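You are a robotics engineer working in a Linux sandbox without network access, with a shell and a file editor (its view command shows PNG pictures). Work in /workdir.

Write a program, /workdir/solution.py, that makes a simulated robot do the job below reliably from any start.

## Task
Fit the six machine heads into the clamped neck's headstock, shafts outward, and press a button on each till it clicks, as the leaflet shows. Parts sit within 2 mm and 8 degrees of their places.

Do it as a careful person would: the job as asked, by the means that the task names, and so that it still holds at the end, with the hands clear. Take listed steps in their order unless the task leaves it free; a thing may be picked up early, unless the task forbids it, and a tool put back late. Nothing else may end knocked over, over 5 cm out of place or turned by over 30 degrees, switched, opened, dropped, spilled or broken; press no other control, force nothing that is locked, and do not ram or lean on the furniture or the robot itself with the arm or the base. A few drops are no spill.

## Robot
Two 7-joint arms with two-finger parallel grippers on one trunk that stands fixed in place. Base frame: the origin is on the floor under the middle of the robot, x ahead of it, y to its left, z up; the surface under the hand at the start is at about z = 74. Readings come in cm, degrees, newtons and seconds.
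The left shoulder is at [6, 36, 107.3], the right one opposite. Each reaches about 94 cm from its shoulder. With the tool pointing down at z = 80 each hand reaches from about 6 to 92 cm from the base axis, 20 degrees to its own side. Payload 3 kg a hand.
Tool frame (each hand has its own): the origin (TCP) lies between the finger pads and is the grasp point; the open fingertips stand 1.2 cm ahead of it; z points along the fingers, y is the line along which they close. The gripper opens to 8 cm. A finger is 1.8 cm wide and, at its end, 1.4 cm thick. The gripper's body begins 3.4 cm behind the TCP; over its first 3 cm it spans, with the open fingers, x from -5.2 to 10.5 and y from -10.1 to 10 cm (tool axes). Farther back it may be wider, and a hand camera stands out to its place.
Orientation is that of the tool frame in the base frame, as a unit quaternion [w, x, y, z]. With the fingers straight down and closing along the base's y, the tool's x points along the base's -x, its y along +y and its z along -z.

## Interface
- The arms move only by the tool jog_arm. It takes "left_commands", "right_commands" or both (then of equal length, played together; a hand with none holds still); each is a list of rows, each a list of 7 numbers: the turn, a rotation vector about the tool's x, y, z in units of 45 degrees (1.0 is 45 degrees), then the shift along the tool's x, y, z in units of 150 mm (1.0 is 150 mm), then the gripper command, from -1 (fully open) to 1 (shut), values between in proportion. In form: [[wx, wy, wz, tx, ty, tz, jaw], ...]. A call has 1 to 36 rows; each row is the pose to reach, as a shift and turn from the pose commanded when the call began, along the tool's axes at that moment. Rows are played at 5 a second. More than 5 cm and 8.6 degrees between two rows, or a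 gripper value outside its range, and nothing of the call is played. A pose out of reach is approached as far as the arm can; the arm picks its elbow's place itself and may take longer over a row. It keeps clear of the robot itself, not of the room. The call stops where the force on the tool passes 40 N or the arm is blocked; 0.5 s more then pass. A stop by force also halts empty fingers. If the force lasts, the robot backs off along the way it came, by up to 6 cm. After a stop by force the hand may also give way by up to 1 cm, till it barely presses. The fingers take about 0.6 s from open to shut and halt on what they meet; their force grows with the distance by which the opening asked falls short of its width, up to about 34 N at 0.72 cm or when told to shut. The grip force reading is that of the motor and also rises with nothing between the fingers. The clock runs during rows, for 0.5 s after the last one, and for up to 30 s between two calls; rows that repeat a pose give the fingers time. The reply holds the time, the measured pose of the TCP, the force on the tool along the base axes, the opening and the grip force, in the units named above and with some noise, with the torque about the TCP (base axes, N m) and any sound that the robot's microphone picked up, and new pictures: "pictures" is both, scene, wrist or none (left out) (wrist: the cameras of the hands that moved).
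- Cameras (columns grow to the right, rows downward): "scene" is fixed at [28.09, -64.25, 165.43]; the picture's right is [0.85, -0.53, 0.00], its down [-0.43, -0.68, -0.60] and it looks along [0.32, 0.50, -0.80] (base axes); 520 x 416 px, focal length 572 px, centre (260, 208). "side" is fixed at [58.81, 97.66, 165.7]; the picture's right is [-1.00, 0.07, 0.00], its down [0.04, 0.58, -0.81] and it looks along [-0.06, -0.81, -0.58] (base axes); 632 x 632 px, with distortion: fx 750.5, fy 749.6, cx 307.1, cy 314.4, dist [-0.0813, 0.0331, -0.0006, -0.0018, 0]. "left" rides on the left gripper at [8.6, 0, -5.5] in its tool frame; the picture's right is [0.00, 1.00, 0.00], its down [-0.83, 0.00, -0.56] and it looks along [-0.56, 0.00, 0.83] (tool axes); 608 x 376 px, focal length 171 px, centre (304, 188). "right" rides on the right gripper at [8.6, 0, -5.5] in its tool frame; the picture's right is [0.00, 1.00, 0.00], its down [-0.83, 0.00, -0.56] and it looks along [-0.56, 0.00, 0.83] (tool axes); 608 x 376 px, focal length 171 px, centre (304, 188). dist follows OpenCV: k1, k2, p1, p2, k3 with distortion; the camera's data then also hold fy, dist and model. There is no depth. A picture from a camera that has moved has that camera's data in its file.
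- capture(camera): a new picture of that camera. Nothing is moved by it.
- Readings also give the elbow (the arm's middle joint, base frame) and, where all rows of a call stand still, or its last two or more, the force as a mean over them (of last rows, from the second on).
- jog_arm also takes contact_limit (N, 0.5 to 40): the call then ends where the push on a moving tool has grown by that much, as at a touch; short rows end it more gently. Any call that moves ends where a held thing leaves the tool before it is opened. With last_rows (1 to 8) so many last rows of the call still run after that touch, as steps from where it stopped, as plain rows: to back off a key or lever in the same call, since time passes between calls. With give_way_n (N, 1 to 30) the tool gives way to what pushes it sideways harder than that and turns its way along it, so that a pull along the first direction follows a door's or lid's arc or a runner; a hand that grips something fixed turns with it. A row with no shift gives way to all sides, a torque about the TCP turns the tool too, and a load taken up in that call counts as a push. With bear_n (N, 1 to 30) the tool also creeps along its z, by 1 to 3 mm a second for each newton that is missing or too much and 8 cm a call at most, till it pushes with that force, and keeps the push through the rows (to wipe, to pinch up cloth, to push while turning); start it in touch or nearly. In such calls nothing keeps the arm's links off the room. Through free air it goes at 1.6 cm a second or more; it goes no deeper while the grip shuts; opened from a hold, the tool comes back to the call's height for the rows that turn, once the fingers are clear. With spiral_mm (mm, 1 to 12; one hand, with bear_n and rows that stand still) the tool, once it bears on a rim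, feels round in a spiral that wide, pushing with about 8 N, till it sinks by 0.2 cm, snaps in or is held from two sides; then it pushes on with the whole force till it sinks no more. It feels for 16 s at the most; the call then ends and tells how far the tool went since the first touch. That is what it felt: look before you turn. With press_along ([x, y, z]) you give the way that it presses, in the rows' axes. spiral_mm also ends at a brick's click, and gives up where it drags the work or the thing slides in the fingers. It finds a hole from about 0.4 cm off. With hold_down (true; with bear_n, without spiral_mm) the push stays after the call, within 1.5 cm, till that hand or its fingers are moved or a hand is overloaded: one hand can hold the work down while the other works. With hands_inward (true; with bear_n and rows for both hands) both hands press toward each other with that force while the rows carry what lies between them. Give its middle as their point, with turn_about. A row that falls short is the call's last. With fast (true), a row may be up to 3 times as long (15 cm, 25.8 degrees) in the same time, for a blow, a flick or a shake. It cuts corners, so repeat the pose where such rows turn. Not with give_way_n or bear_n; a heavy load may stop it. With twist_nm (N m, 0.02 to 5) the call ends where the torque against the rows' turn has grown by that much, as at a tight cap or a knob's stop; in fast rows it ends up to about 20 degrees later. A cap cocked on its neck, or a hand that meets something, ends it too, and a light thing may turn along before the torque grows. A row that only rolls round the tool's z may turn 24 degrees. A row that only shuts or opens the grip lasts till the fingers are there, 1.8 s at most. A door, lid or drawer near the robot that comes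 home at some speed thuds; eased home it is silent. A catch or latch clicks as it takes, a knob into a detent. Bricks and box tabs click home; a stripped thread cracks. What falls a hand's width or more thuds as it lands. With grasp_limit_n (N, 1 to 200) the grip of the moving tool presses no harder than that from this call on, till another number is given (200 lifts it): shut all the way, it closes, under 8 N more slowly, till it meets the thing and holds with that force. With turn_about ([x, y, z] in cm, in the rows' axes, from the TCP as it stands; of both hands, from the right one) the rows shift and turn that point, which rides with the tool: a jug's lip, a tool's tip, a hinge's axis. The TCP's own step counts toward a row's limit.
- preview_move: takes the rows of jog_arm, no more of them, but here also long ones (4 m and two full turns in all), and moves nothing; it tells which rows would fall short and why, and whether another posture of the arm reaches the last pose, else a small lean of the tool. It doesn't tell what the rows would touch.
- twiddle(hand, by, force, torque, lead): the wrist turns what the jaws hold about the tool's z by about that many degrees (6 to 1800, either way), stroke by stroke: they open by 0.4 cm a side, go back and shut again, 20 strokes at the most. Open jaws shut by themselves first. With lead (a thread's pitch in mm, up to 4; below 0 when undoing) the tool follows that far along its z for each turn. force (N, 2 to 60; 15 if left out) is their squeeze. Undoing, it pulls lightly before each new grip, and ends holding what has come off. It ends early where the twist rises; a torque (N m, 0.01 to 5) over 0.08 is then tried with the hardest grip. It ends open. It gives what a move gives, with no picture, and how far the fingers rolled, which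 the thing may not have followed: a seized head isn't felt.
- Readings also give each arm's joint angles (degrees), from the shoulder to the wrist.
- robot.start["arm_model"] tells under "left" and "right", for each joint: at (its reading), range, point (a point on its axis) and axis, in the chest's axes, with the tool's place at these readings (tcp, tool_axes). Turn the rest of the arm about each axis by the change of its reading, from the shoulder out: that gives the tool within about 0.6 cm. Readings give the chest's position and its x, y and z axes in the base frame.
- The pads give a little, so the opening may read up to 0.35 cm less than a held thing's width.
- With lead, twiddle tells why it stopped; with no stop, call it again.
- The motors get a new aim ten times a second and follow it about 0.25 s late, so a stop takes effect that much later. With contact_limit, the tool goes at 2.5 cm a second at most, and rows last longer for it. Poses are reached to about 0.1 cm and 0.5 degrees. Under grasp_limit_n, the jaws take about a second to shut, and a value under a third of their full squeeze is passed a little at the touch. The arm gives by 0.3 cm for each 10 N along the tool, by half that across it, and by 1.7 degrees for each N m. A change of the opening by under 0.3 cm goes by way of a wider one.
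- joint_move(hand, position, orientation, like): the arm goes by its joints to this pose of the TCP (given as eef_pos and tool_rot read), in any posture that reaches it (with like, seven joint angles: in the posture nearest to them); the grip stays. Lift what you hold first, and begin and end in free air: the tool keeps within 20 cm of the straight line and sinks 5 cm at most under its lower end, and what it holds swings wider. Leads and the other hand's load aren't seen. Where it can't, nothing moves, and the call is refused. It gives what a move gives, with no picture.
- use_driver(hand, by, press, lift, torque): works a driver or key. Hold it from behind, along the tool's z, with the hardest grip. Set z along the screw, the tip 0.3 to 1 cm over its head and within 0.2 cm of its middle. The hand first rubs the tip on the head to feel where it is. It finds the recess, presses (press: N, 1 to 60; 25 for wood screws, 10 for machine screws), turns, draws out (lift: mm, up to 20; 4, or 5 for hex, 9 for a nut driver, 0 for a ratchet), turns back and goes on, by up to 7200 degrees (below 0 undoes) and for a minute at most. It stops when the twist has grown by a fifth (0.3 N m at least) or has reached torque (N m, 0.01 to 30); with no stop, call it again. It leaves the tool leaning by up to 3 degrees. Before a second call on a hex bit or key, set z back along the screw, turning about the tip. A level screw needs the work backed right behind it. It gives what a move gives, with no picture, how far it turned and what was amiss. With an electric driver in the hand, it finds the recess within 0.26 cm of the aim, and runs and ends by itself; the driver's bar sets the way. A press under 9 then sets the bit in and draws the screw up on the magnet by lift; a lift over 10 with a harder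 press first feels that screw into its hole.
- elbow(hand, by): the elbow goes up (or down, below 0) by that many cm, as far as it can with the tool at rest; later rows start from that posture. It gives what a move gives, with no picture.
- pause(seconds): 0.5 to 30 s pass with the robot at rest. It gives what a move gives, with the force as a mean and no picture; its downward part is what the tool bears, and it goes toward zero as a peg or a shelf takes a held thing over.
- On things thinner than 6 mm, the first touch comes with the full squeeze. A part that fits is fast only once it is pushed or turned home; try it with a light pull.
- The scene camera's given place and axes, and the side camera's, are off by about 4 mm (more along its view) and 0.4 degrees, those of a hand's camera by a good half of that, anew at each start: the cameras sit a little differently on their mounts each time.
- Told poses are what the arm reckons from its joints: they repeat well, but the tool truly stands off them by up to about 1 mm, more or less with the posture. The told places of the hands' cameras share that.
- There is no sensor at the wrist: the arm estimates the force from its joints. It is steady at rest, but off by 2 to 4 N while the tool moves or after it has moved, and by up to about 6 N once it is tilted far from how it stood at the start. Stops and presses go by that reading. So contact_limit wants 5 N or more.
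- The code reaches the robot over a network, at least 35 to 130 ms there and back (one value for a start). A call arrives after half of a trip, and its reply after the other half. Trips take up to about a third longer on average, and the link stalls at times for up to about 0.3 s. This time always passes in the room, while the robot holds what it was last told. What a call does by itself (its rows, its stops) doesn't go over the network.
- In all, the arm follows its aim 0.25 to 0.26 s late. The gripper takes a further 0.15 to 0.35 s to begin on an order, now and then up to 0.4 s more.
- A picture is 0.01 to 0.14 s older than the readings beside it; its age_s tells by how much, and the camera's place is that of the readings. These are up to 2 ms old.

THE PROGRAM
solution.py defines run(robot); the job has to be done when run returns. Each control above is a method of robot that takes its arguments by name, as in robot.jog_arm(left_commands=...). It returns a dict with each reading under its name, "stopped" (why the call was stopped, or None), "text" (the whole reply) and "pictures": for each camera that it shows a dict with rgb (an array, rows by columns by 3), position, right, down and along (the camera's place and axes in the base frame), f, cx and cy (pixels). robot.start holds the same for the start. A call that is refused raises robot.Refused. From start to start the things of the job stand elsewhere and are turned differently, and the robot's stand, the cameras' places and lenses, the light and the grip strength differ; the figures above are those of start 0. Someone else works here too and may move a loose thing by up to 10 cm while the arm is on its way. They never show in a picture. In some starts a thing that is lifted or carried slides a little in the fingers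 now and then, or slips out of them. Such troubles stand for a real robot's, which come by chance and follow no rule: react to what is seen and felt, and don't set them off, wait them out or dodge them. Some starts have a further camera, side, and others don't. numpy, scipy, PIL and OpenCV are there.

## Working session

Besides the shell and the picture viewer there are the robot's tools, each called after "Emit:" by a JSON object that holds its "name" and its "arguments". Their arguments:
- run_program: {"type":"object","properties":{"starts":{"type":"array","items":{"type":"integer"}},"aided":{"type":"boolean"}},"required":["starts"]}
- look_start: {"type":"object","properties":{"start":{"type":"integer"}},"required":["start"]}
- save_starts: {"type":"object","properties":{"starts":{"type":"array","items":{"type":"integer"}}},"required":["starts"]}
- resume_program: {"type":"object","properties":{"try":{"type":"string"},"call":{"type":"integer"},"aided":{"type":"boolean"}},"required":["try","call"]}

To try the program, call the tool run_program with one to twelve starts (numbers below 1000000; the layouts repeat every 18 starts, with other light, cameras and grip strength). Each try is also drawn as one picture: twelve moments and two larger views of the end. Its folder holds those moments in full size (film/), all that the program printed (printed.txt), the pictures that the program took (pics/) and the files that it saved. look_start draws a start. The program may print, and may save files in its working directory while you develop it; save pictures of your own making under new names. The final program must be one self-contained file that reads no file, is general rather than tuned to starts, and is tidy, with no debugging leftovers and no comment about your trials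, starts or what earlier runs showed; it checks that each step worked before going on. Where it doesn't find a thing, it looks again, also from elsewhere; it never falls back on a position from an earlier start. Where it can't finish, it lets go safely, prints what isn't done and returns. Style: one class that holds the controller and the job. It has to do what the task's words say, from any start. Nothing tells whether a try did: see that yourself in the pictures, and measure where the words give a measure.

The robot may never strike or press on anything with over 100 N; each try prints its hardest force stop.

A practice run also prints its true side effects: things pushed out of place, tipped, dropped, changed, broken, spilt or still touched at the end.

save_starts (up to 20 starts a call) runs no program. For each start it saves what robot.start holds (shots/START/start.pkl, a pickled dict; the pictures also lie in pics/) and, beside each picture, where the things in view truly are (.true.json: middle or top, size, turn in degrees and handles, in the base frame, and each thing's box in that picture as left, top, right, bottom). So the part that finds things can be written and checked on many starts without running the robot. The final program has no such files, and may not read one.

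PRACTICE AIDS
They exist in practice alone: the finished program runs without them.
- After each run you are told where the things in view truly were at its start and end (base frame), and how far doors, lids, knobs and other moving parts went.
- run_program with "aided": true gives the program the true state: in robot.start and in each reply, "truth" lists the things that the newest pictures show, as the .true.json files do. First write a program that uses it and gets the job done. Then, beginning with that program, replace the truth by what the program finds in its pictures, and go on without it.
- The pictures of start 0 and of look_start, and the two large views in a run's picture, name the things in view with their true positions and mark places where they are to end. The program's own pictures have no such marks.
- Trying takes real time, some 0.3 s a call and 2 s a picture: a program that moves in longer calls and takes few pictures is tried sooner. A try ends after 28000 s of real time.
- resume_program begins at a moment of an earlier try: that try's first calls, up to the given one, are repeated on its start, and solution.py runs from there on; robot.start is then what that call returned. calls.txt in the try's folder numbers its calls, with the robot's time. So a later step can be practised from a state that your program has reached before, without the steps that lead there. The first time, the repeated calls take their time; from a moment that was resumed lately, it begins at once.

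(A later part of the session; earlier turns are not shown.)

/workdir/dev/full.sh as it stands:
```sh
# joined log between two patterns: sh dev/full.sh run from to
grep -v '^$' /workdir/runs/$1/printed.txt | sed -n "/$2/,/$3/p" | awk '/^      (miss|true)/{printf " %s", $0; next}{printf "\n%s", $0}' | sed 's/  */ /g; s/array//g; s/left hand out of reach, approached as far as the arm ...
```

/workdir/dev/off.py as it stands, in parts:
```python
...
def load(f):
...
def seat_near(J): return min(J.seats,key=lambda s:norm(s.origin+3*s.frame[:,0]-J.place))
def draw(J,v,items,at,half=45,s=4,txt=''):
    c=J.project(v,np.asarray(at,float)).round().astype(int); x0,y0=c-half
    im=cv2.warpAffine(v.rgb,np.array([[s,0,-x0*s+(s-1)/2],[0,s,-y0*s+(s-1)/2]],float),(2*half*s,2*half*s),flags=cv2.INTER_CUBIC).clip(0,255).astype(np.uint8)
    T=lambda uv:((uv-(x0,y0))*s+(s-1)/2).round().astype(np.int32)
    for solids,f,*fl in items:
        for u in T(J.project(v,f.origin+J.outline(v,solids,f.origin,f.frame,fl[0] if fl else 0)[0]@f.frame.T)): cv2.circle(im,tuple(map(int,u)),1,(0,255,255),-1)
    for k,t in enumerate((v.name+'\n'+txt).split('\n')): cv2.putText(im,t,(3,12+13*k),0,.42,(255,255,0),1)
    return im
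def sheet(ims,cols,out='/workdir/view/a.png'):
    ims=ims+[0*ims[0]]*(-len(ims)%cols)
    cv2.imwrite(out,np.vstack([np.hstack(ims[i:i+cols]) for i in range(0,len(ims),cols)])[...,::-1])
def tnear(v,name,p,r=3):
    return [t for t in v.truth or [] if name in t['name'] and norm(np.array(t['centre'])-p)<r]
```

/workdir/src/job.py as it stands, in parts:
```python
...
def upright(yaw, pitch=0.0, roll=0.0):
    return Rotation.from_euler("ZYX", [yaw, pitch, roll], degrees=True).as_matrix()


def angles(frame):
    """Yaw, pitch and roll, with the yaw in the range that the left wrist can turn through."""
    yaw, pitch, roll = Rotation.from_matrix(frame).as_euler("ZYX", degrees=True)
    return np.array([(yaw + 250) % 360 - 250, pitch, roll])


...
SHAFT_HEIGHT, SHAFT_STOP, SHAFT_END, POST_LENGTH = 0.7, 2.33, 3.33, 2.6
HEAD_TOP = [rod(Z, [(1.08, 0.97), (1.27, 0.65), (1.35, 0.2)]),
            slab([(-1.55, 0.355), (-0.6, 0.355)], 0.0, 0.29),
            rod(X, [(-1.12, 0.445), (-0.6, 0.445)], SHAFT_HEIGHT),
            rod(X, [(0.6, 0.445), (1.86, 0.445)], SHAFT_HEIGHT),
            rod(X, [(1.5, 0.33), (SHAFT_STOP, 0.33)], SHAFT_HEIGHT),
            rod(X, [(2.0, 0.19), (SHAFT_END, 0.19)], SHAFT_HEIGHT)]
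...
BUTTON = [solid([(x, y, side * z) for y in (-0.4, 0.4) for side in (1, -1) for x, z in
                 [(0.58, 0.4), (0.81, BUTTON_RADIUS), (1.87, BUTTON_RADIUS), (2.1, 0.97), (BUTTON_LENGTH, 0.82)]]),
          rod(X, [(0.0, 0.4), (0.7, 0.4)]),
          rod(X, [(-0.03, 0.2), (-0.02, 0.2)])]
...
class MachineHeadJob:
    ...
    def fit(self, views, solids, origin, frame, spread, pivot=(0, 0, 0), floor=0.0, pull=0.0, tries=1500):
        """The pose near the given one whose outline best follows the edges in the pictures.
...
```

Emit:
{"name": "run_program", "arguments": {"starts": [2,3,4,5,7,8,9,10,13,14,15,16], "aided": true}}

```text
start 2: the program ran to its end; ended at 506 s after 301 calls; force stops 0; side effects: none; picture: runs/016_start2/film.png
truly, at the start (base frame, cm): machine head middle [49.6, 14.0, 76.6], turned -115.0 degrees; machine head middle [47.4, 9.3, 76.6], turned -115.0 degrees; machine head middle [45.2, 4.6, 76.6], turned -115.0 degrees; machine head middle [55.7, 11.2, 76.6], turned -115.0 degrees; machine head middle [53.6, 6.5, 76.6], turned -115.0 degrees; machine head middle [51.4, 1.7, 76.6], turned -115.0 degrees; tuning button middle [67.4, 19.1, 76.3], turned -96.0 degrees; tuning button middle [66.9, 13.9, 76.3], turned -96.0 degrees; tuning button middle [66.3, 8.7, 76.3], turned -96.0 degrees; tuning button middle [72.5, 18.6, 76.3], turned -96.0 degrees; tuning button middle [72.0, 13.4, 76.3], turned -96.0 degrees; tuning button middle [71.5, 8.2, 76.3], turned -96.0 degrees
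truly, at the end (base frame, cm): machine head middle [63.9, -16.0, 79.6], turned -91.0 degrees; machine head middle [63.9, -12.0, 79.6], turned -91.0 degrees; machine head middle [63.9, -8.0, 79.6], turned -90.0 degrees; machine head middle [57.5, -16.0, 79.6], turned 90.0 degrees; machine head middle [57.5, -12.0, 79.6], turned 90.0 degrees; machine head middle [57.5, -8.0, 79.6], turned 89.0 degrees; tuning button middle [66.4, -16.1, 80.9], turned 89.0 degrees; tuning button middle [66.4, -12.1, 80.9], turned 89.0 degrees; tuning button middle [66.4, -8.0, 80.9], turned 90.0 degrees; tuning button middle [55.0, -16.0, 80.9], turned 90.0 degrees; tuning button middle [55.0, -12.0, 80.9], turned 90.0 degrees; tuning button middle [55.0, -7.9, 80.9], turned 89.0 degrees; drilled walnut block middle [50.6, 7.9, 75.6], turned -115.0 degrees; grooved walnut block middle [69.5, 13.6, 74.9], turned -96.0 degrees

start 3: the program ran to its end; ended at 491 s after 297 calls; force stops 0; side effects: none; picture: runs/016_start3/film.png
truly, at the start (base frame, cm): machine head middle [42.3, 17.3, 76.6], turned -65.0 degrees; machine head middle [44.5, 12.6, 76.6], turned -65.0 degrees; machine head middle [46.7, 7.9, 76.6], turned -65.0 degrees; machine head middle [48.4, 20.2, 76.6], turned -65.0 degrees; machine head middle [50.7, 15.5, 76.6], turned -65.0 degrees; machine head middle [52.9, 10.8, 76.6], turned -65.0 degrees; tuning button middle [64.4, 20.4, 76.3], turned -105.0 degrees; tuning button middle [63.1, 15.4, 76.3], turned -105.0 degrees; tuning button middle [61.8, 10.3, 76.3], turned -105.0 degrees; tuning button middle [69.4, 19.1, 76.3], turned -105.0 degrees; tuning button middle [68.1, 14.0, 76.3], turned -105.0 degrees; tuning button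 middle [66.8, 9.0, 76.3], turned -105.0 degrees; drilled walnut block middle [47.7, 14.1, 75.6], turned -65.0 degrees; grooved walnut block middle [65.6, 14.7, 74.9], turned -105.0 degrees
truly, at the end (base frame, cm): machine head middle [68.9, -11.0, 79.6], turned -91.0 degrees; machine head middle [68.9, -7.0, 79.6], turned -91.0 degrees; machine head middle [62.5, -7.0, 79.6], turned 90.0 degrees; machine head middle [68.9, -3.0, 79.6], turned -91.0 degrees; machine head middle [62.5, -11.0, 79.6], turned 90.0 degrees; machine head middle [62.5, -3.0, 79.6], turned 90.0 degrees; tuning button middle [71.4, -11.0, 80.9], turned 89.0 degrees; tuning button middle [71.4, -7.0, 80.9], turned 89.0 degrees; tuning button middle [71.4, -3.0, 80.9], turned 89.0 degrees; tuning button middle [60.0, -11.0, 80.9], turned 90.0 degrees; tuning button middle [60.0, -7.0, 80.9], turned 90.0 degrees; tuning button middle [60.0, -3.0, 80.9], turned 90.0 degrees; drilled walnut block middle [47.7, 14.1, 75.6], turned -65.0 degrees; grooved walnut block middle [65.6, 14.7, 74.9], turned -105.0 degrees

start 4: the program ran to its end; ended at 554 s after 332 calls; force stops 0; side effects: none; picture: runs/016_start4/film.png
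truly, at the start (base frame, cm): machine head middle [48.9, 14.6, 76.6], turned -110.0 degrees; machine head middle [47.1, 9.8, 76.6], turned -110.0 degrees; machine head middle [45.3, 4.9, 76.6], turned -110.0 degrees; machine head middle [55.3, 12.3, 76.6], turned -110.0 degrees; machine head middle [53.5, 7.4, 76.6], turned -110.0 degrees; machine head middle [51.6, 2.5, 76.6], turned -110.0 degrees; tuning button middle [72.6, 22.9, 76.3], turned -92.0 degrees; tuning button middle [72.5, 17.7, 76.3], turned -92.0 degrees; tuning button middle [72.3, 12.5, 76.3], turned -92.0 degrees; tuning button middle [77.8, 22.7, 76.3], turned -92.0 degrees; tuning button middle [77.7, 17.5, 76.3], turned -92.0 degrees; tuning button middle [77.5, 12.3, 76.3], turned -92.0 degrees
truly, at the end (base frame, cm): machine head middle [68.9, -6.0, 79.6], turned -90.0 degrees; machine head middle [68.9, -2.0, 79.6], turned -91.0 degrees; machine head middle [68.9, 2.2, 79.7], turned -75.0 degrees; machine head middle [62.5, -6.0, 79.6], turned 90.0 degrees; machine head middle [62.5, -2.0, 79.6], turned 90.0 degrees; machine head middle [62.5, 2.0, 79.6], turned 90.0 degrees; tuning button middle [71.4, -6.0, 80.9], turned 90.0 degrees; tuning button middle [71.4, -2.1, 80.9], turned 89.0 degrees; tuning button middle [71.5, 3.0, 80.7], turned 94.0 degrees; tuning button middle [60.0, -6.0, 80.9], turned 90.0 degrees; tuning button middle [60.0, -2.0, 80.9], turned 90.0 degrees; tuning button middle [60.0, 2.0, 80.9], turned 90.0 degrees; drilled walnut block middle [50.3, 8.5, 75.6], turned -110.0 degrees; grooved walnut block middle [75.1, 17.6, 74.9], turned -92.0 degrees

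start 5: the program ran to its end; ended at 561 s after 340 calls; force stops 0; side effects: none; picture: runs/016_start5/film.png
truly, at the start (base frame, cm): machine head middle [48.9, 14.4, 76.6], turned -94.0 degrees; machine head middle [48.5, 9.2, 76.6], turned -94.0 degrees; machine head middle [48.2, 4.0, 76.6], turned -94.0 degrees; machine head middle [55.6, 14.0, 76.6], turned -94.0 degrees; machine head middle [55.3, 8.8, 76.6], turned -94.0 degrees; machine head middle [55.0, 3.6, 76.6], turned -94.0 degrees; tuning button middle [75.0, 23.1, 76.3], turned -100.0 degrees; tuning button middle [74.0, 18.0, 76.3], turned -100.0 degrees; tuning button middle [73.1, 12.9, 76.3], turned -100.0 degrees; tuning button middle [80.1, 22.1, 76.3], turned -100.0 degrees; tuning button middle [79.2, 17.0, 76.3], turned -100.0 degrees; tuning button middle [78.2, 11.9, 76.3], turned -100.0 degrees
truly, at the end (base frame, cm): machine head middle [68.9, -6.0, 79.6], turned -91.0 degrees; machine head middle [68.9, -2.0, 79.6], turned -89.0 degrees; machine head middle [68.9, 2.0, 79.6], turned -90.0 degrees; machine head middle [62.5, -6.0, 79.6], turned 89.0 degrees; machine head middle [62.5, -2.0, 79.6], turned 89.0 degrees; machine head middle [62.5, 2.0, 79.6], turned 89.0 degrees; tuning button middle [63.7, 13.3, 75.1], turned -63.0 degrees; tuning button middle [71.4, -6.0, 80.9], turned 89.0 degrees; tuning button middle [71.4, -1.9, 80.9], turned 91.0 degrees; tuning button middle [71.4, 2.0, 80.9], turned 90.0 degrees; tuning button middle [60.0, -5.9, 80.9], turned 89.0 degrees; tuning button middle [60.0, -1.9, 80.9], turned 89.0 degrees; drilled walnut block middle [52.0, 9.0, 75.6], turned -94.0 degrees; grooved walnut block middle [76.6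, 17.5, 74.9], turned -100.0 degrees

start 7: the program ran to its end; ended at 520 s after 299 calls; force stops 0; side effects: none; picture: runs/016_start7/film.png
truly, at the start (base frame, cm): machine head middle [46.4, 21.3, 76.6], turned -94.0 degrees; machine head middle [46.0, 16.1, 76.6], turned -94.0 degrees; machine head middle [45.6, 10.9, 76.6], turned -94.0 degrees; machine head middle [53.2, 20.8, 76.6], turned -94.0 degrees; machine head middle [52.8, 15.6, 76.6], turned -94.0 degrees; machine head middle [52.4, 10.4, 76.6], turned -94.0 degrees; tuning button middle [66.3, 13.1, 76.3], turned -74.0 degrees; tuning button middle [67.7, 8.1, 76.3], turned -74.0 degrees; tuning button middle [69.1, 3.1, 76.3], turned -74.0 degrees; tuning button middle [71.3, 14.6, 76.3], turned -74.0 degrees; tuning button middle [72.7, 9.6, 76.3], turned -74.0 degrees; tuning button middle [74.1, 4.6, 76.3], turned -74.0 degrees; drilled walnut block middle [49.5, 15.8, 75.6], turned -94.0 degrees; leaflet middle [90.3, -12.6, 87.3], turned -88.0 degrees
truly, at the end (base frame, cm): machine head middle [63.9, -11.0, 79.6], turned -90.0 degrees; machine head middle [63.9, -7.0, 79.6], turned -89.0 degrees; machine head middle [63.9, -3.0, 79.6], turned -91.0 degrees; machine head middle [57.5, -11.0, 79.6], turned 90.0 degrees; machine head middle [57.5, -7.0, 79.6], turned 89.0 degrees; machine head middle [57.5, -3.0, 79.6], turned 90.0 degrees; tuning button middle [66.4, -11.0, 80.9], turned 90.0 degrees; tuning button middle [66.4, -6.9, 80.9], turned 91.0 degrees; tuning button middle [55.0, -11.0, 80.9], turned 90.0 degrees; tuning button middle [66.4, -3.0, 80.9], turned 89.0 degrees; tuning button middle [55.0, -6.9, 80.9], turned 89.0 degrees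; tuning button middle [55.0, -3.0, 80.9], turned 90.0 degrees; drilled walnut block middle [49.5, 15.8, 75.6], turned -94.0 degrees; grooved walnut block middle [70.2, 8.9, 74.9], turned -74.0 degrees

start 8: the program ran to its end; ended at 487 s after 295 calls; force stops 0; side effects: none; picture: runs/016_start8/film.png
truly, at the start (base frame, cm): machine head middle [46.3, 20.5, 76.6], turned -84.0 degrees; machine head middle [46.8, 15.3, 76.6], turned -84.0 degrees; machine head middle [47.4, 10.1, 76.6], turned -84.0 degrees; machine head middle [53.0, 21.2, 76.6], turned -84.0 degrees; machine head middle [53.6, 16.1, 76.6], turned -84.0 degrees; machine head middle [54.2, 10.9, 76.6], turned -84.0 degrees; tuning button middle [72.6, 27.3, 76.3], turned -118.0 degrees; tuning button middle [70.2, 22.7, 76.3], turned -118.0 degrees; tuning button middle [67.8, 18.1, 76.3], turned -118.0 degrees; tuning button middle [77.3, 24.9, 76.3], turned -118.0 degrees; tuning button middle [74.8, 20.3, 76.3], turned -118.0 degrees; tuning button middle [72.4, 15.7, 76.3], turned -118.0 degrees; drilled walnut block middle [50.3, 15.7, 75.6], turned -84.0 degrees
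truly, at the end (base frame, cm): machine head middle [68.9, -6.0, 79.6], turned -90.0 degrees; machine head middle [68.9, -2.0, 79.6], turned -90.0 degrees; machine head middle [68.9, 2.0, 79.6], turned -90.0 degrees; machine head middle [62.5, -6.0, 79.6], turned 90.0 degrees; machine head middle [62.5, -2.0, 79.6], turned 89.0 degrees; machine head middle [62.5, 2.0, 79.6], turned 90.0 degrees; tuning button middle [71.4, 2.0, 80.9], turned 90.0 degrees; tuning button middle [71.4, -2.0, 80.9], turned 90.0 degrees; tuning button middle [71.4, -6.0, 80.9], turned 90.0 degrees; tuning button middle [60.0, 2.0, 80.9], turned 90.0 degrees; tuning button middle [60.0, -1.9, 80.9], turned 89.0 degrees; tuning button middle [60.0, -6.0, 80.9], turned 90.0 degrees; drilled walnut block middle [50.3, 15.7, 75.6], turned -84.0 degrees; grooved walnut block middle [72.6, 21.5, 74.9], turned -118.0 degrees

start 9: the program ran to its end; ended at 532 s after 314 calls; force stops 0; side effects: none; picture: runs/016_start9/film.png
truly, at the start (base frame, cm): machine head middle [57.5, 18.8, 76.6], turned -119.0 degrees; machine head middle [55.0, 14.3, 76.6], turned -119.0 degrees; machine head middle [52.4, 9.7, 76.6], turned -119.0 degrees; machine head middle [63.5, 15.5, 76.6], turned -119.0 degrees; machine head middle [60.9, 10.9, 76.6], turned -119.0 degrees; machine head middle [58.4, 6.4, 76.6], turned -119.0 degrees; tuning button middle [77.9, 24.6, 76.3], turned -101.0 degrees; tuning button middle [76.9, 19.5, 76.3], turned -101.0 degrees; tuning button middle [75.9, 14.4, 76.3], turned -101.0 degrees; tuning button middle [83.0, 23.6, 76.3], turned -101.0 degrees; tuning button middle [82.0, 18.5, 76.3], turned -101.0 degrees; tuning button middle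 [81.0, 13.4, 76.3], turned -101.0 degrees
truly, at the end (base frame, cm): machine head middle [73.9, 2.0, 79.6], turned -89.0 degrees; machine head middle [73.9, -2.0, 79.6], turned -89.0 degrees; machine head middle [73.9, -6.0, 79.6], turned -89.0 degrees; machine head middle [67.5, 2.0, 79.6], turned 91.0 degrees; machine head middle [67.5, -2.0, 79.6], turned 89.0 degrees; machine head middle [67.5, -6.0, 79.6], turned 90.0 degrees; tuning button middle [76.4, -1.9, 80.9], turned 91.0 degrees; tuning button middle [76.4, -5.9, 80.9], turned 91.0 degrees; tuning button middle [76.4, 2.0, 80.9], turned 91.0 degrees; tuning button middle [65.0, -1.9, 80.9], turned 89.0 degrees; tuning button middle [65.0, -6.0, 80.9], turned 90.0 degrees; tuning button middle [65.0, 1.9, 80.9], turned 91.0 degrees; drilled walnut block middle [58.0, 12.6, 75.6], turned -119.0 degrees; grooved walnut block middle [79.3, 19.0, 74.9], turned -101.0 degrees

start 10: the program ran to its end; ended at 541 s after 326 calls; force stops 0; side effects: none; picture: runs/016_start10/film.png
truly, at the start (base frame, cm): machine head middle [39.2, 19.2, 76.6], turned -63.0 degrees; machine head middle [41.6, 14.5, 76.6], turned -63.0 degrees; machine head middle [43.9, 9.9, 76.6], turned -63.0 degrees; machine head middle [45.3, 22.2, 76.6], turned -63.0 degrees; machine head middle [47.6, 17.6, 76.6], turned -63.0 degrees; machine head middle [50.0, 13.0, 76.6], turned -63.0 degrees; tuning button middle [72.8, 19.3, 76.3], turned -54.0 degrees; tuning button middle [75.9, 15.1, 76.3], turned -54.0 degrees; tuning button middle [78.9, 10.9, 76.3], turned -54.0 degrees; tuning button middle [77.1, 22.4, 76.3], turned -54.0 degrees; tuning button middle [80.1, 18.2, 76.3], turned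 -54.0 degrees; tuning button middle [83.1, 14.0, 76.3], turned -54.0 degrees; drilled walnut block middle [44.7, 16.1, 75.6], turned -63.0 degrees; leaflet middle [86.2, -16.5, 87.3], turned -97.0 degrees
truly, at the end (base frame, cm): machine head middle [63.9, -11.0, 79.6], turned -90.0 degrees; machine head middle [63.9, -7.0, 79.6], turned -90.0 degrees; machine head middle [57.5, -7.0, 79.6], turned 90.0 degrees; machine head middle [63.9, -3.0, 79.6], turned -89.0 degrees; machine head middle [57.5, -11.0, 79.6], turned 88.0 degrees; machine head middle [57.5, -3.0, 79.6], turned 89.0 degrees; tuning button middle [66.4, -11.0, 80.9], turned 90.0 degrees; tuning button middle [66.4, -2.9, 80.9], turned 91.0 degrees; tuning button middle [55.0, -7.0, 80.9], turned 90.0 degrees; tuning button middle [66.4, -7.0, 80.9], turned 90.0 degrees; tuning button middle [55.0, -10.9, 80.9], turned 88.0 degrees; tuning button middle [55.0, -3.0, 80.9], turned 89.0 degrees; drilled walnut block middle [44.7, 16.1, 75.6], turned -63.0 degrees

start 13: the program ran to its end; ended at 535 s after 319 calls; force stops 0; side effects: none; picture: runs/016_start13/film.png
truly, at the start (base frame, cm): machine head middle [44.7, 22.0, 76.6], turned -67.0 degrees; machine head middle [46.8, 17.2, 76.6], turned -67.0 degrees; machine head middle [48.8, 12.4, 76.6], turned -67.0 degrees; machine head middle [51.0, 24.7, 76.6], turned -67.0 degrees; machine head middle [53.0, 19.9, 76.6], turned -67.0 degrees; machine head middle [55.0, 15.1, 76.6], turned -67.0 degrees; tuning button middle [64.0, 20.4, 76.3], turned -73.0 degrees; tuning button middle [65.6, 15.5, 76.3], turned -73.0 degrees; tuning button middle [67.1, 10.5, 76.3], turned -73.0 degrees; tuning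 button middle [69.0, 21.9, 76.3], turned -73.0 degrees; tuning button middle [70.5, 17.0, 76.3], turned -73.0 degrees; tuning button middle [72.0, 12.0, 76.3], turned -73.0 degrees; drilled walnut block middle [50.0, 18.6, 75.6], turned -67.0 degrees; leaflet middle [85.4, -17.1, 87.3], turned -89.0 degrees
truly, at the end (base frame, cm): machine head middle [63.9, -11.0, 79.6], turned -90.0 degrees; machine head middle [63.9, -7.0, 79.6], turned -89.0 degrees; machine head middle [57.5, -11.0, 79.6], turned 90.0 degrees; machine head middle [63.9, -3.0, 79.6], turned -89.0 degrees; machine head middle [57.5, -7.0, 79.6], turned 90.0 degrees; machine head middle [57.5, -3.0, 79.6], turned 90.0 degrees; tuning button middle [66.4, -11.0, 80.9], turned 90.0 degrees; tuning button middle [66.4, -6.9, 80.9], turned 91.0 degrees; tuning button middle [55.0, -11.0, 80.9], turned 90.0 degrees; tuning button middle [66.4, -2.9, 80.9], turned 91.0 degrees; tuning button middle [55.0, -7.0, 80.9], turned 90.0 degrees; tuning button middle [55.0, -3.0, 80.9], turned 90.0 degrees; drilled walnut block middle [50.0, 18.6, 75.6], turned -67.0 degrees; grooved walnut block middle [68.1, 16.2, 74.9], turned -73.0 degrees

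start 14: the program ran to its end; ended at 500 s after 294 calls; force stops 0; side effects: none; picture: runs/016_start14/film.png
truly, at the start (base frame, cm): machine head middle [53.6, 21.3, 76.6], turned -93.0 degrees; machine head middle [53.3, 16.1, 76.6], turned -93.0 degrees; machine head middle [53.0, 10.9, 76.6], turned -93.0 degrees; machine head middle [60.4, 21.0, 76.6], turned -93.0 degrees; machine head middle [60.1, 15.8, 76.6], turned -93.0 degrees; machine head middle [59.8, 10.6, 76.6], turned -93.0 degrees; tuning button middle [69.7, 23.3, 76.3], turned -85.0 degrees; tuning button middle [70.1, 18.1, 76.3], turned -85.0 degrees; tuning button middle [70.5, 12.9, 76.3], turned -85.0 degrees; tuning button middle [74.9, 23.7, 76.3], turned -85.0 degrees; tuning button middle [75.3, 18.5, 76.3], turned -85.0 degrees; tuning button middle [75.7, 13.4, 76.3], turned -85.0 degrees; drilled walnut block middle [56.8, 15.9, 75.6], turned -93.0 degrees
truly, at the end (base frame, cm): machine head middle [68.9, -11.0, 79.6], turned -90.0 degrees; machine head middle [68.9, -7.0, 79.6], turned -89.0 degrees; machine head middle [68.9, -3.0, 79.6], turned -90.0 degrees; machine head middle [62.5, -11.0, 79.6], turned 90.0 degrees; machine head middle [62.5, -7.0, 79.6], turned 91.0 degrees; machine head middle [62.5, -3.0, 79.6], turned 91.0 degrees; tuning button middle [71.4, -11.0, 80.9], turned 90.0 degrees; tuning button middle [71.4, -7.0, 80.9], turned 91.0 degrees; tuning button middle [71.4, -3.0, 80.9], turned 90.0 degrees; tuning button middle [60.0, -11.0, 80.9], turned 90.0 degrees; tuning button middle [60.0, -7.0, 80.9], turned 91.0 degrees; tuning button middle [60.0, -3.0, 80.9], turned 91.0 degrees; drilled walnut block middle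 [56.8, 15.9, 75.6], turned -93.0 degrees; grooved walnut block middle [72.7, 18.3, 74.9], turned -86.0 degrees

start 15: the program ran to its end; ended at 546 s after 320 calls; force stops 0; side effects: none; picture: runs/016_start15/film.png
truly, at the start (base frame, cm): machine head middle [48.0, 26.5, 76.6], turned -88.0 degrees; machine head middle [48.2, 21.3, 76.6], turned -88.0 degrees; machine head middle [48.3, 16.1, 76.6], turned -88.0 degrees; machine head middle [54.8, 26.7, 76.6], turned -88.0 degrees; machine head middle [55.0, 21.5, 76.6], turned -88.0 degrees; machine head middle [55.1, 16.3, 76.6], turned -88.0 degrees; tuning button middle [67.6, 24.9, 76.3], turned -71.0 degrees; tuning button middle [69.3, 20.0, 76.3], turned -71.0 degrees; tuning button middle [70.9, 15.1, 76.3], turned -71.0 degrees; tuning button middle [72.5, 26.6, 76.3], turned -71.0 degrees; tuning button middle [74.2, 21.7, 76.3], turned -71.0 degrees; tuning button middle [75.8, 16.7, 76.3], turned -71.0 degrees; drilled walnut block middle [51.6, 21.4, 75.6], turned -88.0 degrees
truly, at the end (base frame, cm): machine head middle [63.9, -6.0, 79.6], turned -88.0 degrees; machine head middle [63.9, -2.0, 79.6], turned -89.0 degrees; machine head middle [63.9, 2.0, 79.6], turned -90.0 degrees; machine head middle [57.5, -6.0, 79.6], turned 89.0 degrees; machine head middle [57.5, -2.0, 79.6], turned 90.0 degrees; machine head middle [57.5, 2.0, 79.6], turned 90.0 degrees; tuning button middle [66.4, -5.9, 80.9], turned 92.0 degrees; tuning button middle [66.4, -1.9, 80.9], turned 91.0 degrees; tuning button middle [55.0, -6.0, 80.9], turned 89.0 degrees; tuning button middle [66.4, 2.0, 80.9], turned 90.0 degrees; tuning button middle [55.0, -2.0, 80.9],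 turned 90.0 degrees; tuning button middle [55.0, 2.0, 80.9], turned 90.0 degrees; drilled walnut block middle [51.6, 21.4, 75.6], turned -88.0 degrees; grooved walnut block middle [71.7, 20.8, 74.9], turned -71.0 degrees

start 16: the program ran to its end; ended at 509 s after 305 calls; force stops 0; side effects: none; picture: runs/016_start16/film.png
truly, at the start (base frame, cm): machine head middle [40.2, 10.3, 76.6], turned -57.0 degrees; machine head middle [43.0, 6.0, 76.6], turned -57.0 degrees; machine head middle [45.9, 1.6, 76.6], turned -57.0 degrees; machine head middle [45.9, 14.0, 76.6], turned -57.0 degrees; machine head middle [48.7, 9.7, 76.6], turned -57.0 degrees; machine head middle [51.6, 5.3, 76.6], turned -57.0 degrees; tuning button middle [63.0, 20.1, 76.3], turned -95.0 degrees; tuning button middle [62.5, 14.9, 76.3], turned -95.0 degrees; tuning button middle [62.1, 9.7, 76.3], turned -95.0 degrees; tuning button middle [68.1, 19.6, 76.3], turned -95.0 degrees; tuning button middle [67.7, 14.4, 76.3], turned -95.0 degrees; tuning button middle [67.3, 9.3, 76.3], turned -95.0 degrees; grooved walnut block middle [65.1, 14.7, 74.9], turned -95.0 degrees
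truly, at the end (base frame, cm): machine head middle [63.9, -11.0, 79.6], turned -89.0 degrees; machine head middle [63.9, -3.0, 79.6], turned -90.0 degrees; machine head middle [57.5, -7.0, 79.6], turned 89.0 degrees; machine head middle [63.9, -7.0, 79.6], turned -89.0 degrees; machine head middle [57.5, -11.0, 79.6], turned 89.0 degrees; machine head middle [57.5, -3.0, 79.6], turned 90.0 degrees; tuning button middle [66.4, -10.9, 80.9], turned 91.0 degrees; tuning button middle [66.4, -6.9, 80.9], turned 91.0 degrees; tuning button middle [66.4, -3.0, 80.9], turned 90.0 degrees; tuning button middle [55.0, -10.9, 80.9], turned 89.0 degrees; tuning button middle [55.0, -7.0, 80.9], turned 89.0 degrees; tuning button middle [55.0, -3.0, 80.9], turned 90.0 degrees; drilled walnut block middle [46.0, 7.9, 75.6], turned -57.0 degrees; grooved walnut block middle [65.2, 14.7, 74.9], turned -96.0 degrees
```

```bash
cd /workdir && for s in 2 3 4 5 7 8 9 10 13 14 15 16; do echo "== $s: $(grep -h '^END' runs/016_start$s/printed.txt)"; grep -h '^far \|^near \|CRASH\|thud\|pop' runs/016_start$s/printed.txt | cut -c1-150; done; sh dev/full.sh 016_start4 'STEP fit_button far hole 3' 'STEP fit_button near hole 1' 250
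```

```text
== 2: END [(1, 1), (1, 1), (1, 1), (1, 1), (1, 1), (1, 1)] t 505.9 cpu 18
== 3: END [(1, 1), (1, 1), (1, 1), (1, 1), (1, 1), (1, 1)] t 490.6 cpu 18
== 4: END [(1, 1), (1, 1), (1, 0), (1, 1), (1, 1), (1, 1)] t 554.1 cpu 20
far hole 3: the button is not on the shaft
far hole 3: the head is not seen in its place
far hole 3: the head is not seen in its place
  j316 t528 level_button<press_button n26 [59.47  1.99 83.3 ] [-179.8   -0.1   -0. ] F [ 0.4 -1.5 -0.4] op 0.0  ['heard: pop']
== 5: END [(1, 1), (1, 1), (1, 1), (1, 1), (1, 1), (1, 0)] t 560.9 cpu 20
  j135 t225 travel<thread_button n27 [63.71  4.61 88.21] [-37.   -0.1  -1.1] F [ 0.7 -1.6  0.2] op 0.0 stopped in row 18 (left hand): the held thing l
far hole 1: the part slipped out of the fingers
near hole 3: no button is in sight
near hole 3: no button is in sight
near hole 3: no button is in sight
== 7: END [(1, 1), (1, 1), (1, 1), (1, 1), (1, 1), (1, 1)] t 519.8 cpu 18
== 8: END [(1, 1), (1, 1), (1, 1), (1, 1), (1, 1), (1, 1)] t 487.2 cpu 18
== 9: END [(1, 1), (1, 1), (1, 1), (1, 1), (1, 1), (1, 1)] t 531.8 cpu 19
== 10: END [(1, 1), (1, 1), (1, 1), (1, 1), (1, 1), (1, 1)] t 541.0 cpu 18
== 13: END [(1, 1), (1, 1), (1, 1), (1, 1), (1, 1), (1, 1)] t 535.4 cpu 19
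== 14: END [(1, 1), (1, 1), (1, 1), (1, 1), (1, 1), (1, 1)] t 499.9 cpu 18
== 15: END [(1, 1), (1, 1), (1, 1), (1, 1), (1, 1), (1, 1)] t 545.5 cpu 19
  j242 t412 level_button<press_button n25 [54.34 -6.1  83.13] [-180.1    0.     0.2] F [0.4 0.4 0.7] op 0.0  ['heard: pop']
== 16: END [(1, 1), (1, 1), (1, 1), (1, 1), (1, 1), (1, 1)] t 508.5 cpu 18

STEP fit_button far hole 3 call 185
 j186 t316 travel<close_look n22 [65.43 12.45 84.01] [-91.5 0. 0.2] F [ 0.5 -0.6 -0.4] op 2.21 miss [0.03 0. 0.07]
 LOOK v047_close_look call 187
 j188 t317 close_look<fetch n4 [72.42 12.37 81.89] [-90.9 -0. -0.3] F [ 0.3 -1.1 -0.5] op 2.21 miss [ 0.02 0.07 -0.05]
 LOOK v048_close_look call 189
 FLIP [0.88, 0.79]
 FITT close_look<fetch 0.68 [ 0.1 -0.01 0. 0. 0. -0.51] [-91.7 0. 0. ] | est-true [0.01 0.09 0.09] yaw -89 tilt 90 span 2.2
 FIT close_look<fetch 0.73 [ 0. 0.01 0. 0. 0. -0.61] | est-true [0.01 0.1 0.09] yaw -89 tilt 90 span 2.2
 j190 t319 settle<grasp n4 [72.39 12.13 79.3 ] [-92.6 0.2 0.3] F [ 0.3 -0.9 0.7] op 2.21 miss [ 0. -0.07 -0.04]
 j191 t321 grasp<fetch n6 [72.34 12.23 77.49] [-91.9 -0. -0.2] F [ 0.7 -0.9 -0.2] op 2.21 miss [-0.05 0.03 0.05]
 j192 t322 set_fingers<grasp n2 [72.34 12.24 77.49] [-91.9 -0. -0.2] F [ 0.8 -1. -0.3] op 0.73 
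 j193 t324 shift<fetch n3 [72.37 12.26 78.95] [-91.9 -0. -0.3] F [ 0.7 -0.5 -0.5] op 0.73 miss [ 0.03 0.02 -0.04]
 j194 t330 travel<thread_button n26 [73.34 1.96 84.63] [-0.6 -0.2 -0.2] F [ 0.8 -1. -0.1] op 0.73 true travel [] miss [-0. -0.04 0.04]
 j195 t331 settle<thread_button n4 [73.29 1.98 82.14] [ 0.5 -0.1 -0.2] F [ 0.7 -0.7 0.2] op 0.73 true settle [(([4.83, 0. , 0.71]), 79.0, 90, [79.9, 82.1])] miss [-0.05 -0.02 0.05]
 LOOK v049_thread_button call 196
 FIT thread_button<fit_button 0.65 [ 0.03 0. 0. 0. 0. -0.21] | est-true [ 0.09 -0.01 0.06] yaw -0 tilt 90 span 4.0
 FIT thread_button<fit_button 0.56 [-0.04 -0.02 0. 0. 1.2 0. ] | est-true [ 0.11 -0.05 0.02] yaw 8 tilt 90 span 2.3
 j197 t332 settle<thread_button n2 [73.08 2.01 82.05] [-0.1 0. 0.3] F [ 1.1 -1.7 0.2] op 0.73 true settle [(([4.63, 0. , 0.61]), 103.0, 90, [79.8, 82.0])] miss [ 0.06 -0.01 -0.08]
 j198 t333 settle<thread_button n2 [72.99 2.04 82.15] [-0.1 0.1 0.3] F [ 0.3 -0.9 -0.8] op 0.73 true settle [(([4.53, 0. , 0.71]), 105.0, 90, [79.9, 82.1])] miss [-0.03 0.02 0.02]
 j199 t334 settle<thread_button n2 [73.04 2.06 82.13] [ 0.2 0.1 -0.6] F [-0.2 -0.8 -1.3] op 0.73 true settle [(([4.63, 0. , 0.61]), -117.0, 90, [79.8, 82.0])] miss [0.02 0.04 0. ]
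 j200 t337 thread_button<fit_button n12 [71.96 1.99 82.14] [ 0.2 0.2 -0.1] F [ 0.9 -1.5 0. ] op 0.73 true thread_button [(([3.53, 0. , 0.71]), 155.0, 90, [79.9, 82.1])] miss [ 0.01 -0.03 0.01]
 j201 t339 set_fingers<thread_button n2 [71.96 2. 82.14] [ 0.3 0.2 -0.1] F [ 0.9 -1.4 -0.1] op 2.04 true set_fingers [(([3.53, 0. , 0.61]), 158.0, 91, [79.8, 82.0])]
 j202 t340 shift<thread_button n4 [71.91 2. 84.37] [ 0.3 0.2 -0.1] F [ 0.4 -0.8 -0.5] op 2.04 true shift [(([3.53, 0. , 0.61]), 158.0, 91, [79.8, 82.0])] miss [-0.05 0. 0.03]
 j203 t341 settle<level_button n4 [72.08 4.32 83.98] [-0.2 -0.5 0.1] F [ 0.8 -1.2 -1.2] op 0.0 true settle [(([3.53, 0. , 0.61]), 158.0, 91, [79.8, 82.0])] miss [ 0. 0.02 -0.01]
 j204 t347 level_button<press_button n26 [72.09 1.99 83.25] [-0.2 0.1 -0. ] F [-0.5 -0.8 -1.1] op 0.0 true level_button [(([3.53, 0. , 0.61]), 90.0, 91, [80.5, 81.3])] miss [ 0.01 -0.01 -0.04]
 j205 t348 travel<inspect_button n3 [74.5 2.04 83.96] [0.3 0.2 0. ] F [ 1. -1.2 -0.7] op 0.0 miss [0. 0.04 0.02]
 j206 t350 inspect_button<press_button n5 [74.49 1.97 81.73] [-0. -0.1 0.1] F [ 0.7 -0.2 -0.1] op 0.0 miss [-0.01 -0.03 -0.01]
 LOOK v050_button_on_shaft call 207
 FIT button_on_shaft<button_on_shaft 0.70 [ 0.02 -0. 0. 0. 0. -0.07] | est-true [ 0.07 -0.01 0.06] yaw -0 tilt 90 span 4.0
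 SHAFT far hole 3 None [(([3.53, 0. , 0.61]), 90.0, 91, [80.5, 81.3])]
far hole 3: the button is not on the shaft
 j208 t352 shift<attempt n6 [74.56 1.95 85.77] [ 0. -0.1 0. ] F [ 0.8 -0.3 -0.3] op 0.0 miss [ 0.07 -0.02 0.04]
 j209 t358 travel<close_look n22 [70.88 22.59 83.98] [-91.3 0.4 0.1] F [ 0.5 -0.5 -0.5] op 2.21 miss [-0.03 -0.02 0.04]
 LOOK v051_close_look call 210
 j211 t359 close_look<fetch n4 [77.97 22.49 81.92] [-91.1 -0.2 -0.1] F [1.1 0.7 0.2] op 2.21 miss [ 0.06 0.02 -0.02]
 LOOK v052_close_look call 212
 FLIP [1.1, 0.93]
 FITT close_look<fetch 0.75 [ 0.06 0.14 0. 0. 0. -0.64] [-91.8 0. 0. ] | est-true [0.01 0.06 0.09] yaw -87 tilt 90 span 2.2
 FIT close_look<fetch 0.79 [-0.02 -0.02 0. 0. 0. -0.32] | est-true [-0.01 0.04 0.09] yaw -87 tilt 90 span 2.2
 j213 t361 settle<grasp n4 [77.96 22.43 79.31] [-92.3 -0.1 -0.1] F [ 1.2 -0.4 -0.5] op 2.21 miss [-0.07 0. -0.03]
 j214 t363 grasp<fetch n6 [78.05 22.41 77.52] [-91.9 0. 0.2] F [ 0.4 -0.8 0.3] op 2.21 miss [ 0.02 -0.02 0.08]
 j215 t364 set_fingers<grasp n2 [78.04 22.39 77.57] [-91.9 -0.2 0.2] F [ 0.1 -1.1 0.8] op 0.73 
 j216 t365 shift<fetch n3 [77.99 22.46 79.01] [-91.9 -0.1 0.1] F [-0.4 -1.2 0.3] op 0.73 miss [-0.05 0.07 -0.06]
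 j217 t371 travel<thread_button n27 [73.45 1.95 84.59] [-0.2 -0.3 0.1] F [-0.5 -0.9 -0.2] op 0.73 true travel [(([3.53, 0. , 0.61]), 90.0, 91, [80.5, 81.3])] miss [ 0.04 -0.05 -0.08]
 j218 t373 settle<thread_button n4 [73.58 2.01 82.43] [ 0.3 -0.3 -0. ] F [ 3.7 -0.6 3.8] op 0.73 true settle [(([3.53, 0. , 0.21]), 91.0, 108, [79.7, 81.2]), (([5.13, 0. , 0.81]), -68.0, 90, [80.0, 82.2])] miss [0.17 0.01 0.26]
 j219 t374 settle<thread_button n2 [73.58 2.03 82.34] [ 0. -0.2 -0.1] F [5.8 0.8 4.8] op 0.73 true settle [(([3.53, 0.1 , 0.11]), 91.0, 110, [79.6, 81.2]), (([5.13, 0. , 0.71]), -80.0, 90, [79.9, 82.1])] miss [0.17 0.03 0.17]
 j220 t375 settle<thread_button n2 [73.55 2.06 82.32] [ 0.1 -0.6 -0.1] F [11. -0.4 5.5] op 0.73 true settle [(([3.53, 0.1 , 0.11]), 91.0, 111, [79.6, 81.2]), (([5.13, 0. , 0.71]), -66.0, 90, [79.9, 82.1])] miss [0.14 0.06 0.15]
 LOOK v053_thread_button call 221
 FIT thread_button<fit_button 0.50 [0.29 0.01 0. 0. 0. 1.37] | est-true [0.35 0.01 0.06] yaw 0 tilt 99 span 4.7
 FIT thread_button<fit_button 0.52 [-0.05 -0. 0. 0. 0.54 0. ] | est-true [-0.01 0.05 0.13] yaw -25 tilt 90 span 2.2
 j222 t376 settle<thread_button n2 [73.51 2.15 82.35] [ 0.3 -0.5 -0. ] F [17.2 -0.9 4.2] op 0.73 true settle [(([3.43, 0.2 , 0.11]), 91.0, 111, [79.6, 81.3]), (([5.03, 0.1 , 0.81]), -54.0, 89, [79.9, 82.2])] miss [ 0.29 0.06 -0. ]
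 j223 t377 settle<thread_button n2 [73.4 2.21 82.47] [ 0.1 -0.5 -0.1] F [22. -0.3 5.7] op 0.73 true settle [(([3.43, 0.3 , 0.21]), 91.0, 111, [79.6, 81.3]), (([5.03, 0.2 , 0.91]), -5.0, 88, [80.0, 82.3])] miss [0.18 0.12 0.12]
 j224 t378 settle<thread_button n2 [73.31 2.12 82.47] [-0.1 -0.3 0.5] F [22.9 -0.2 7.2] op 0.73 true settle [(([3.43, 0.2 , 0.21]), 90.0, 112, [79.6, 81.3]), (([4.93, 0.1 , 0.91]), 10.0, 86, [80.0, 82.4])] miss [0.09 0.03 0.12]
 j225 t380 thread_button<fit_button n13 [73.14 2.08 82.79] [-0. -0.8 0.2] F [ 4.2 -0.4 1.9] op 0.73 stopped in row 6 (left hand): the force on the tool changed by as much as was asked; the commanded pose now lies on the row's line, as far along as th
 j226 t381 shift<thread_button n4 [73.78 2.1 82.63] [-0.1 -0.6 0.3] F [ 0.6 -1.1 -0.8] op 0.73 true shift [(([3.83, 0.4 , 0.31]), 90.0, 105, [79.5, 81.6]), (([5.63, 0.1 , 1.01]), 4.0, 78, [80.0, 82.6])] miss [-0.06 0.02 -0.16]
 j227 t382 settle<thread_button n2 [73.5 1.96 82.38] [-0.1 -0.3 0.1] F [ 4.4 -0.8 1.3] op 0.73 true settle [(([3.73, 0.4 , 0.11]), 86.0, 113, [79.2, 81.6]), (([5.23, 0. , 0.81]), 4.0, 79, [79.8, 82.4])] miss [ 0.09 -0.04 0.21]
 j228 t384 settle<thread_button n2 [73.44 1.99 82.25] [ 0.5 -0.2 -0.1] F [ 5.6 -1.7 2.9] op 0.73 true settle [(([3.73, 0.4 , 0.01]), 82.0, 116, [79.0, 81.7]), (([5.23, 0. , 0.61]), 3.0, 79, [79.6, 82.2])] miss [ 0.03 -0.01 0.08]
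 LOOK v054_thread_button call 229
 FIT thread_button<fit_button 0.53 [0.28 0.1 0. 0. 0. 4.86] | est-true [0.33 0.04 0.06] yaw -0 tilt 97 span 4.5
 FIT thread_button<fit_button 0.62 [ 0.02 -0.03 0. 0. -2.1 0. ] | est-true [-0.16 -0.05 0.21] yaw 87 tilt 79 span 2.6
 j230 t385 settle<thread_button n2 [73.22 2.29 82.51] [-0.1 -0.7 -0.3] F [ 6.5 -4.3 2.4] op 0.73 true settle [(([3.63, 0.7 , 0.11]), 90.0, 110, [79.1, 81.8]), (([5.03, 0.3 , 0.91]), 1.0, 78, [79.9, 82.5])] miss [ 0.05 -0.12 0.1 ]
 j231 t386 settle<thread_button n2 [73.17 2.35 82.51] [-0.1 -0. -0.3] F [ 7. -4.4 2.6] op 0.73 true settle [(([3.53, 0.7 , 0.11]), 92.0, 110, [79.1, 81.7]), (([4.93, 0.3 , 0.91]), 1.0, 79, [79.9, 82.5])] miss [-0. -0.06 0.1 ]
 j232 t387 settle<thread_button n2 [73.13 2.58 82.36] [-0.1 0. 0.6] F [ 5.1 -1.5 4.6] op 0.73 true settle [(([3.53, 1. , 0.01]), 92.0, 110, [79.0, 81.6]), (([4.93, 0.6 , 0.71]), 6.0, 79, [79.7, 82.3])] miss [-0.04 0.17 -0.05]
 j233 t389 thread_button<fit_button n12 [72.94 2.68 82.45] [-0.1 -0.3 0.7] F [ 1.5 -1.2 1.6] op 0.73 stopped in row 7 (left hand): the force on the tool changed by as much as was asked; the commanded pose now lies on the row's line, as far along as t
 j234 t390 shift<thread_button n4 [73.62 2.64 82.42] [-0.1 -0.3 0.7] F [-0.1 -1.1 -1. ] op 0.73 true shift [(([3.53, 1.1 , 0.31]), 96.0, 99, [79.3, 81.8]), (([5.43, 0.6 , 0.81]), 6.0, 79, [79.8, 82.4])] miss [-0.02 -0.04 -0.03]
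 j235 t391 settle<thread_button n2 [73.52 2.08 82.31] [-0.1 0. 0.1] F [ 3.1 -0.7 0.1] op 0.73 ['heard: snap'] true settle [(([3.43, 0.8 , 0.31]), 89.0, 100, [79.3, 81.8]), (([5.33, 0.1 , 0.71]), 4.0, 79, [79.7, 82.3])] miss [0.11 0.08 0.14]
 j236 t392 settle<thread_button n2 [73.52 2.02 82.23] [ 0.1 -0.6 -0.1] F [5.4 0.2 2.3] op 0.73 true settle [(([3.53, 0.7 , 0.21]), 88.0, 100, [79.2, 81.8]), (([5.33, 0. , 0.61]), 2.0, 78, [79.6, 82.2])] miss [0.11 0.02 0.06]
 LOOK v055_thread_button call 237
 FIT thread_button<fit_button 0.31 [0.3 0.19 0. 0. 0. 7. ] | est-true [0.36 0.05 0.06] yaw -4 tilt 100 span 4.9
far hole 3: the head is not seen in its place
 j238 t394 shift<attempt n6 [73.27 1.91 86.02] [ 0.2 -0.3 -0.1] F [ 0.2 -0.3 -0.7] op 0.73 miss [-0.25 -0.11 -0.21]
 j239 t395 travel<thread_button n2 [73.43 2.06 84.63] [ 0.2 -0.1 -0.1] F [-0.8 -1.1 0. ] op 0.73 true travel [(([3.43, 0.8 , 0.41]), 92.0, 97, [79.5, 82.0])] miss [ 0.02 0.06 -0.04]
 j240 t397 settle<thread_button n4 [73.51 1.99 82.27] [-0.3 -0.1 0. ] F [2.7 0.3 2.3] op 0.73 true settle [(([3.43, 0.9 , 0.31]), 91.0, 99, [79.3, 81.9]), (([5.33, 0. , 0.61]), 3.0, 79, [79.6, 82.2])] miss [ 0.1 -0.01 0.1 ]
 LOOK v056_thread_button call 241
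 FIT thread_button<fit_button 0.29 [0.3 0.2 0. 0. 0. 5.97] | est-true [0.36 0.05 0.06] yaw -7 tilt 99 span 4.9
far hole 3: the head is not seen in its place
 j242 t399 shift<attempt n6 [73.43 1.92 86.23] [-0.3 -0. -0.1] F [ 0.7 -1.7 -1.8] op 0.73 miss [-0.08 -0.07 -0.04]
STEP fit_button near hole 1 call 242
```

```bash
cd /workdir/dev && cat > bs.py <<'EOF'
from off import *
import sys
fs=sorted(glob.glob('/workdir/runs/01[56]_*/v*_button_on_shaft.pkl'))
res=[]
for f in fs:
    J,v=load(f); seat=seat_near(J)
    head = J.fit([v], HEAD_TOP[:-1], seat.origin, seat.frame, (0.3, 0.2, 0, 0, 0, 8))
    home = head.origin + head.frame @ (SHAFT_STOP, 0, SHAFT_HEIGHT)
    b = max((J.fit([v], BUTTON[:2], home + 0.3 * head.frame[:, 0], head.frame @ upright(0, 0, roll),(0.5, 0.08, 0.08, 16, 4, 4), tries=800) for roll in range(0, 180, 30)), key=lambda found: found.merit)
    t=tnear(v,'button',seat.origin+3.4*seat.frame[:,0],2)
    res.append((b.score,f,head,b,t))
res.sort(key=lambda r:r[0])
print(len(res),np.percentile([r[0] for r in res],[0,1,5,25,50,75,100]))
ims=[]
for s,f,head,b,t in res[:12]:
    J,v=load(f)
    ims.append(draw(J,v,[(HEAD_TOP[:-1],head),(BUTTON[:2],b)],b.origin,half=45,s=4,txt=f'{s:.2f} roll {angles(b.frame)[2]%180-90:.0f} {t and t[0]["foot_top_z"]}'))
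sheet(ims,4)
EOF
python3 bs.py
```

```text
231 [0.33 0.43 0.46 0.54 0.58 0.61 0.72]
```

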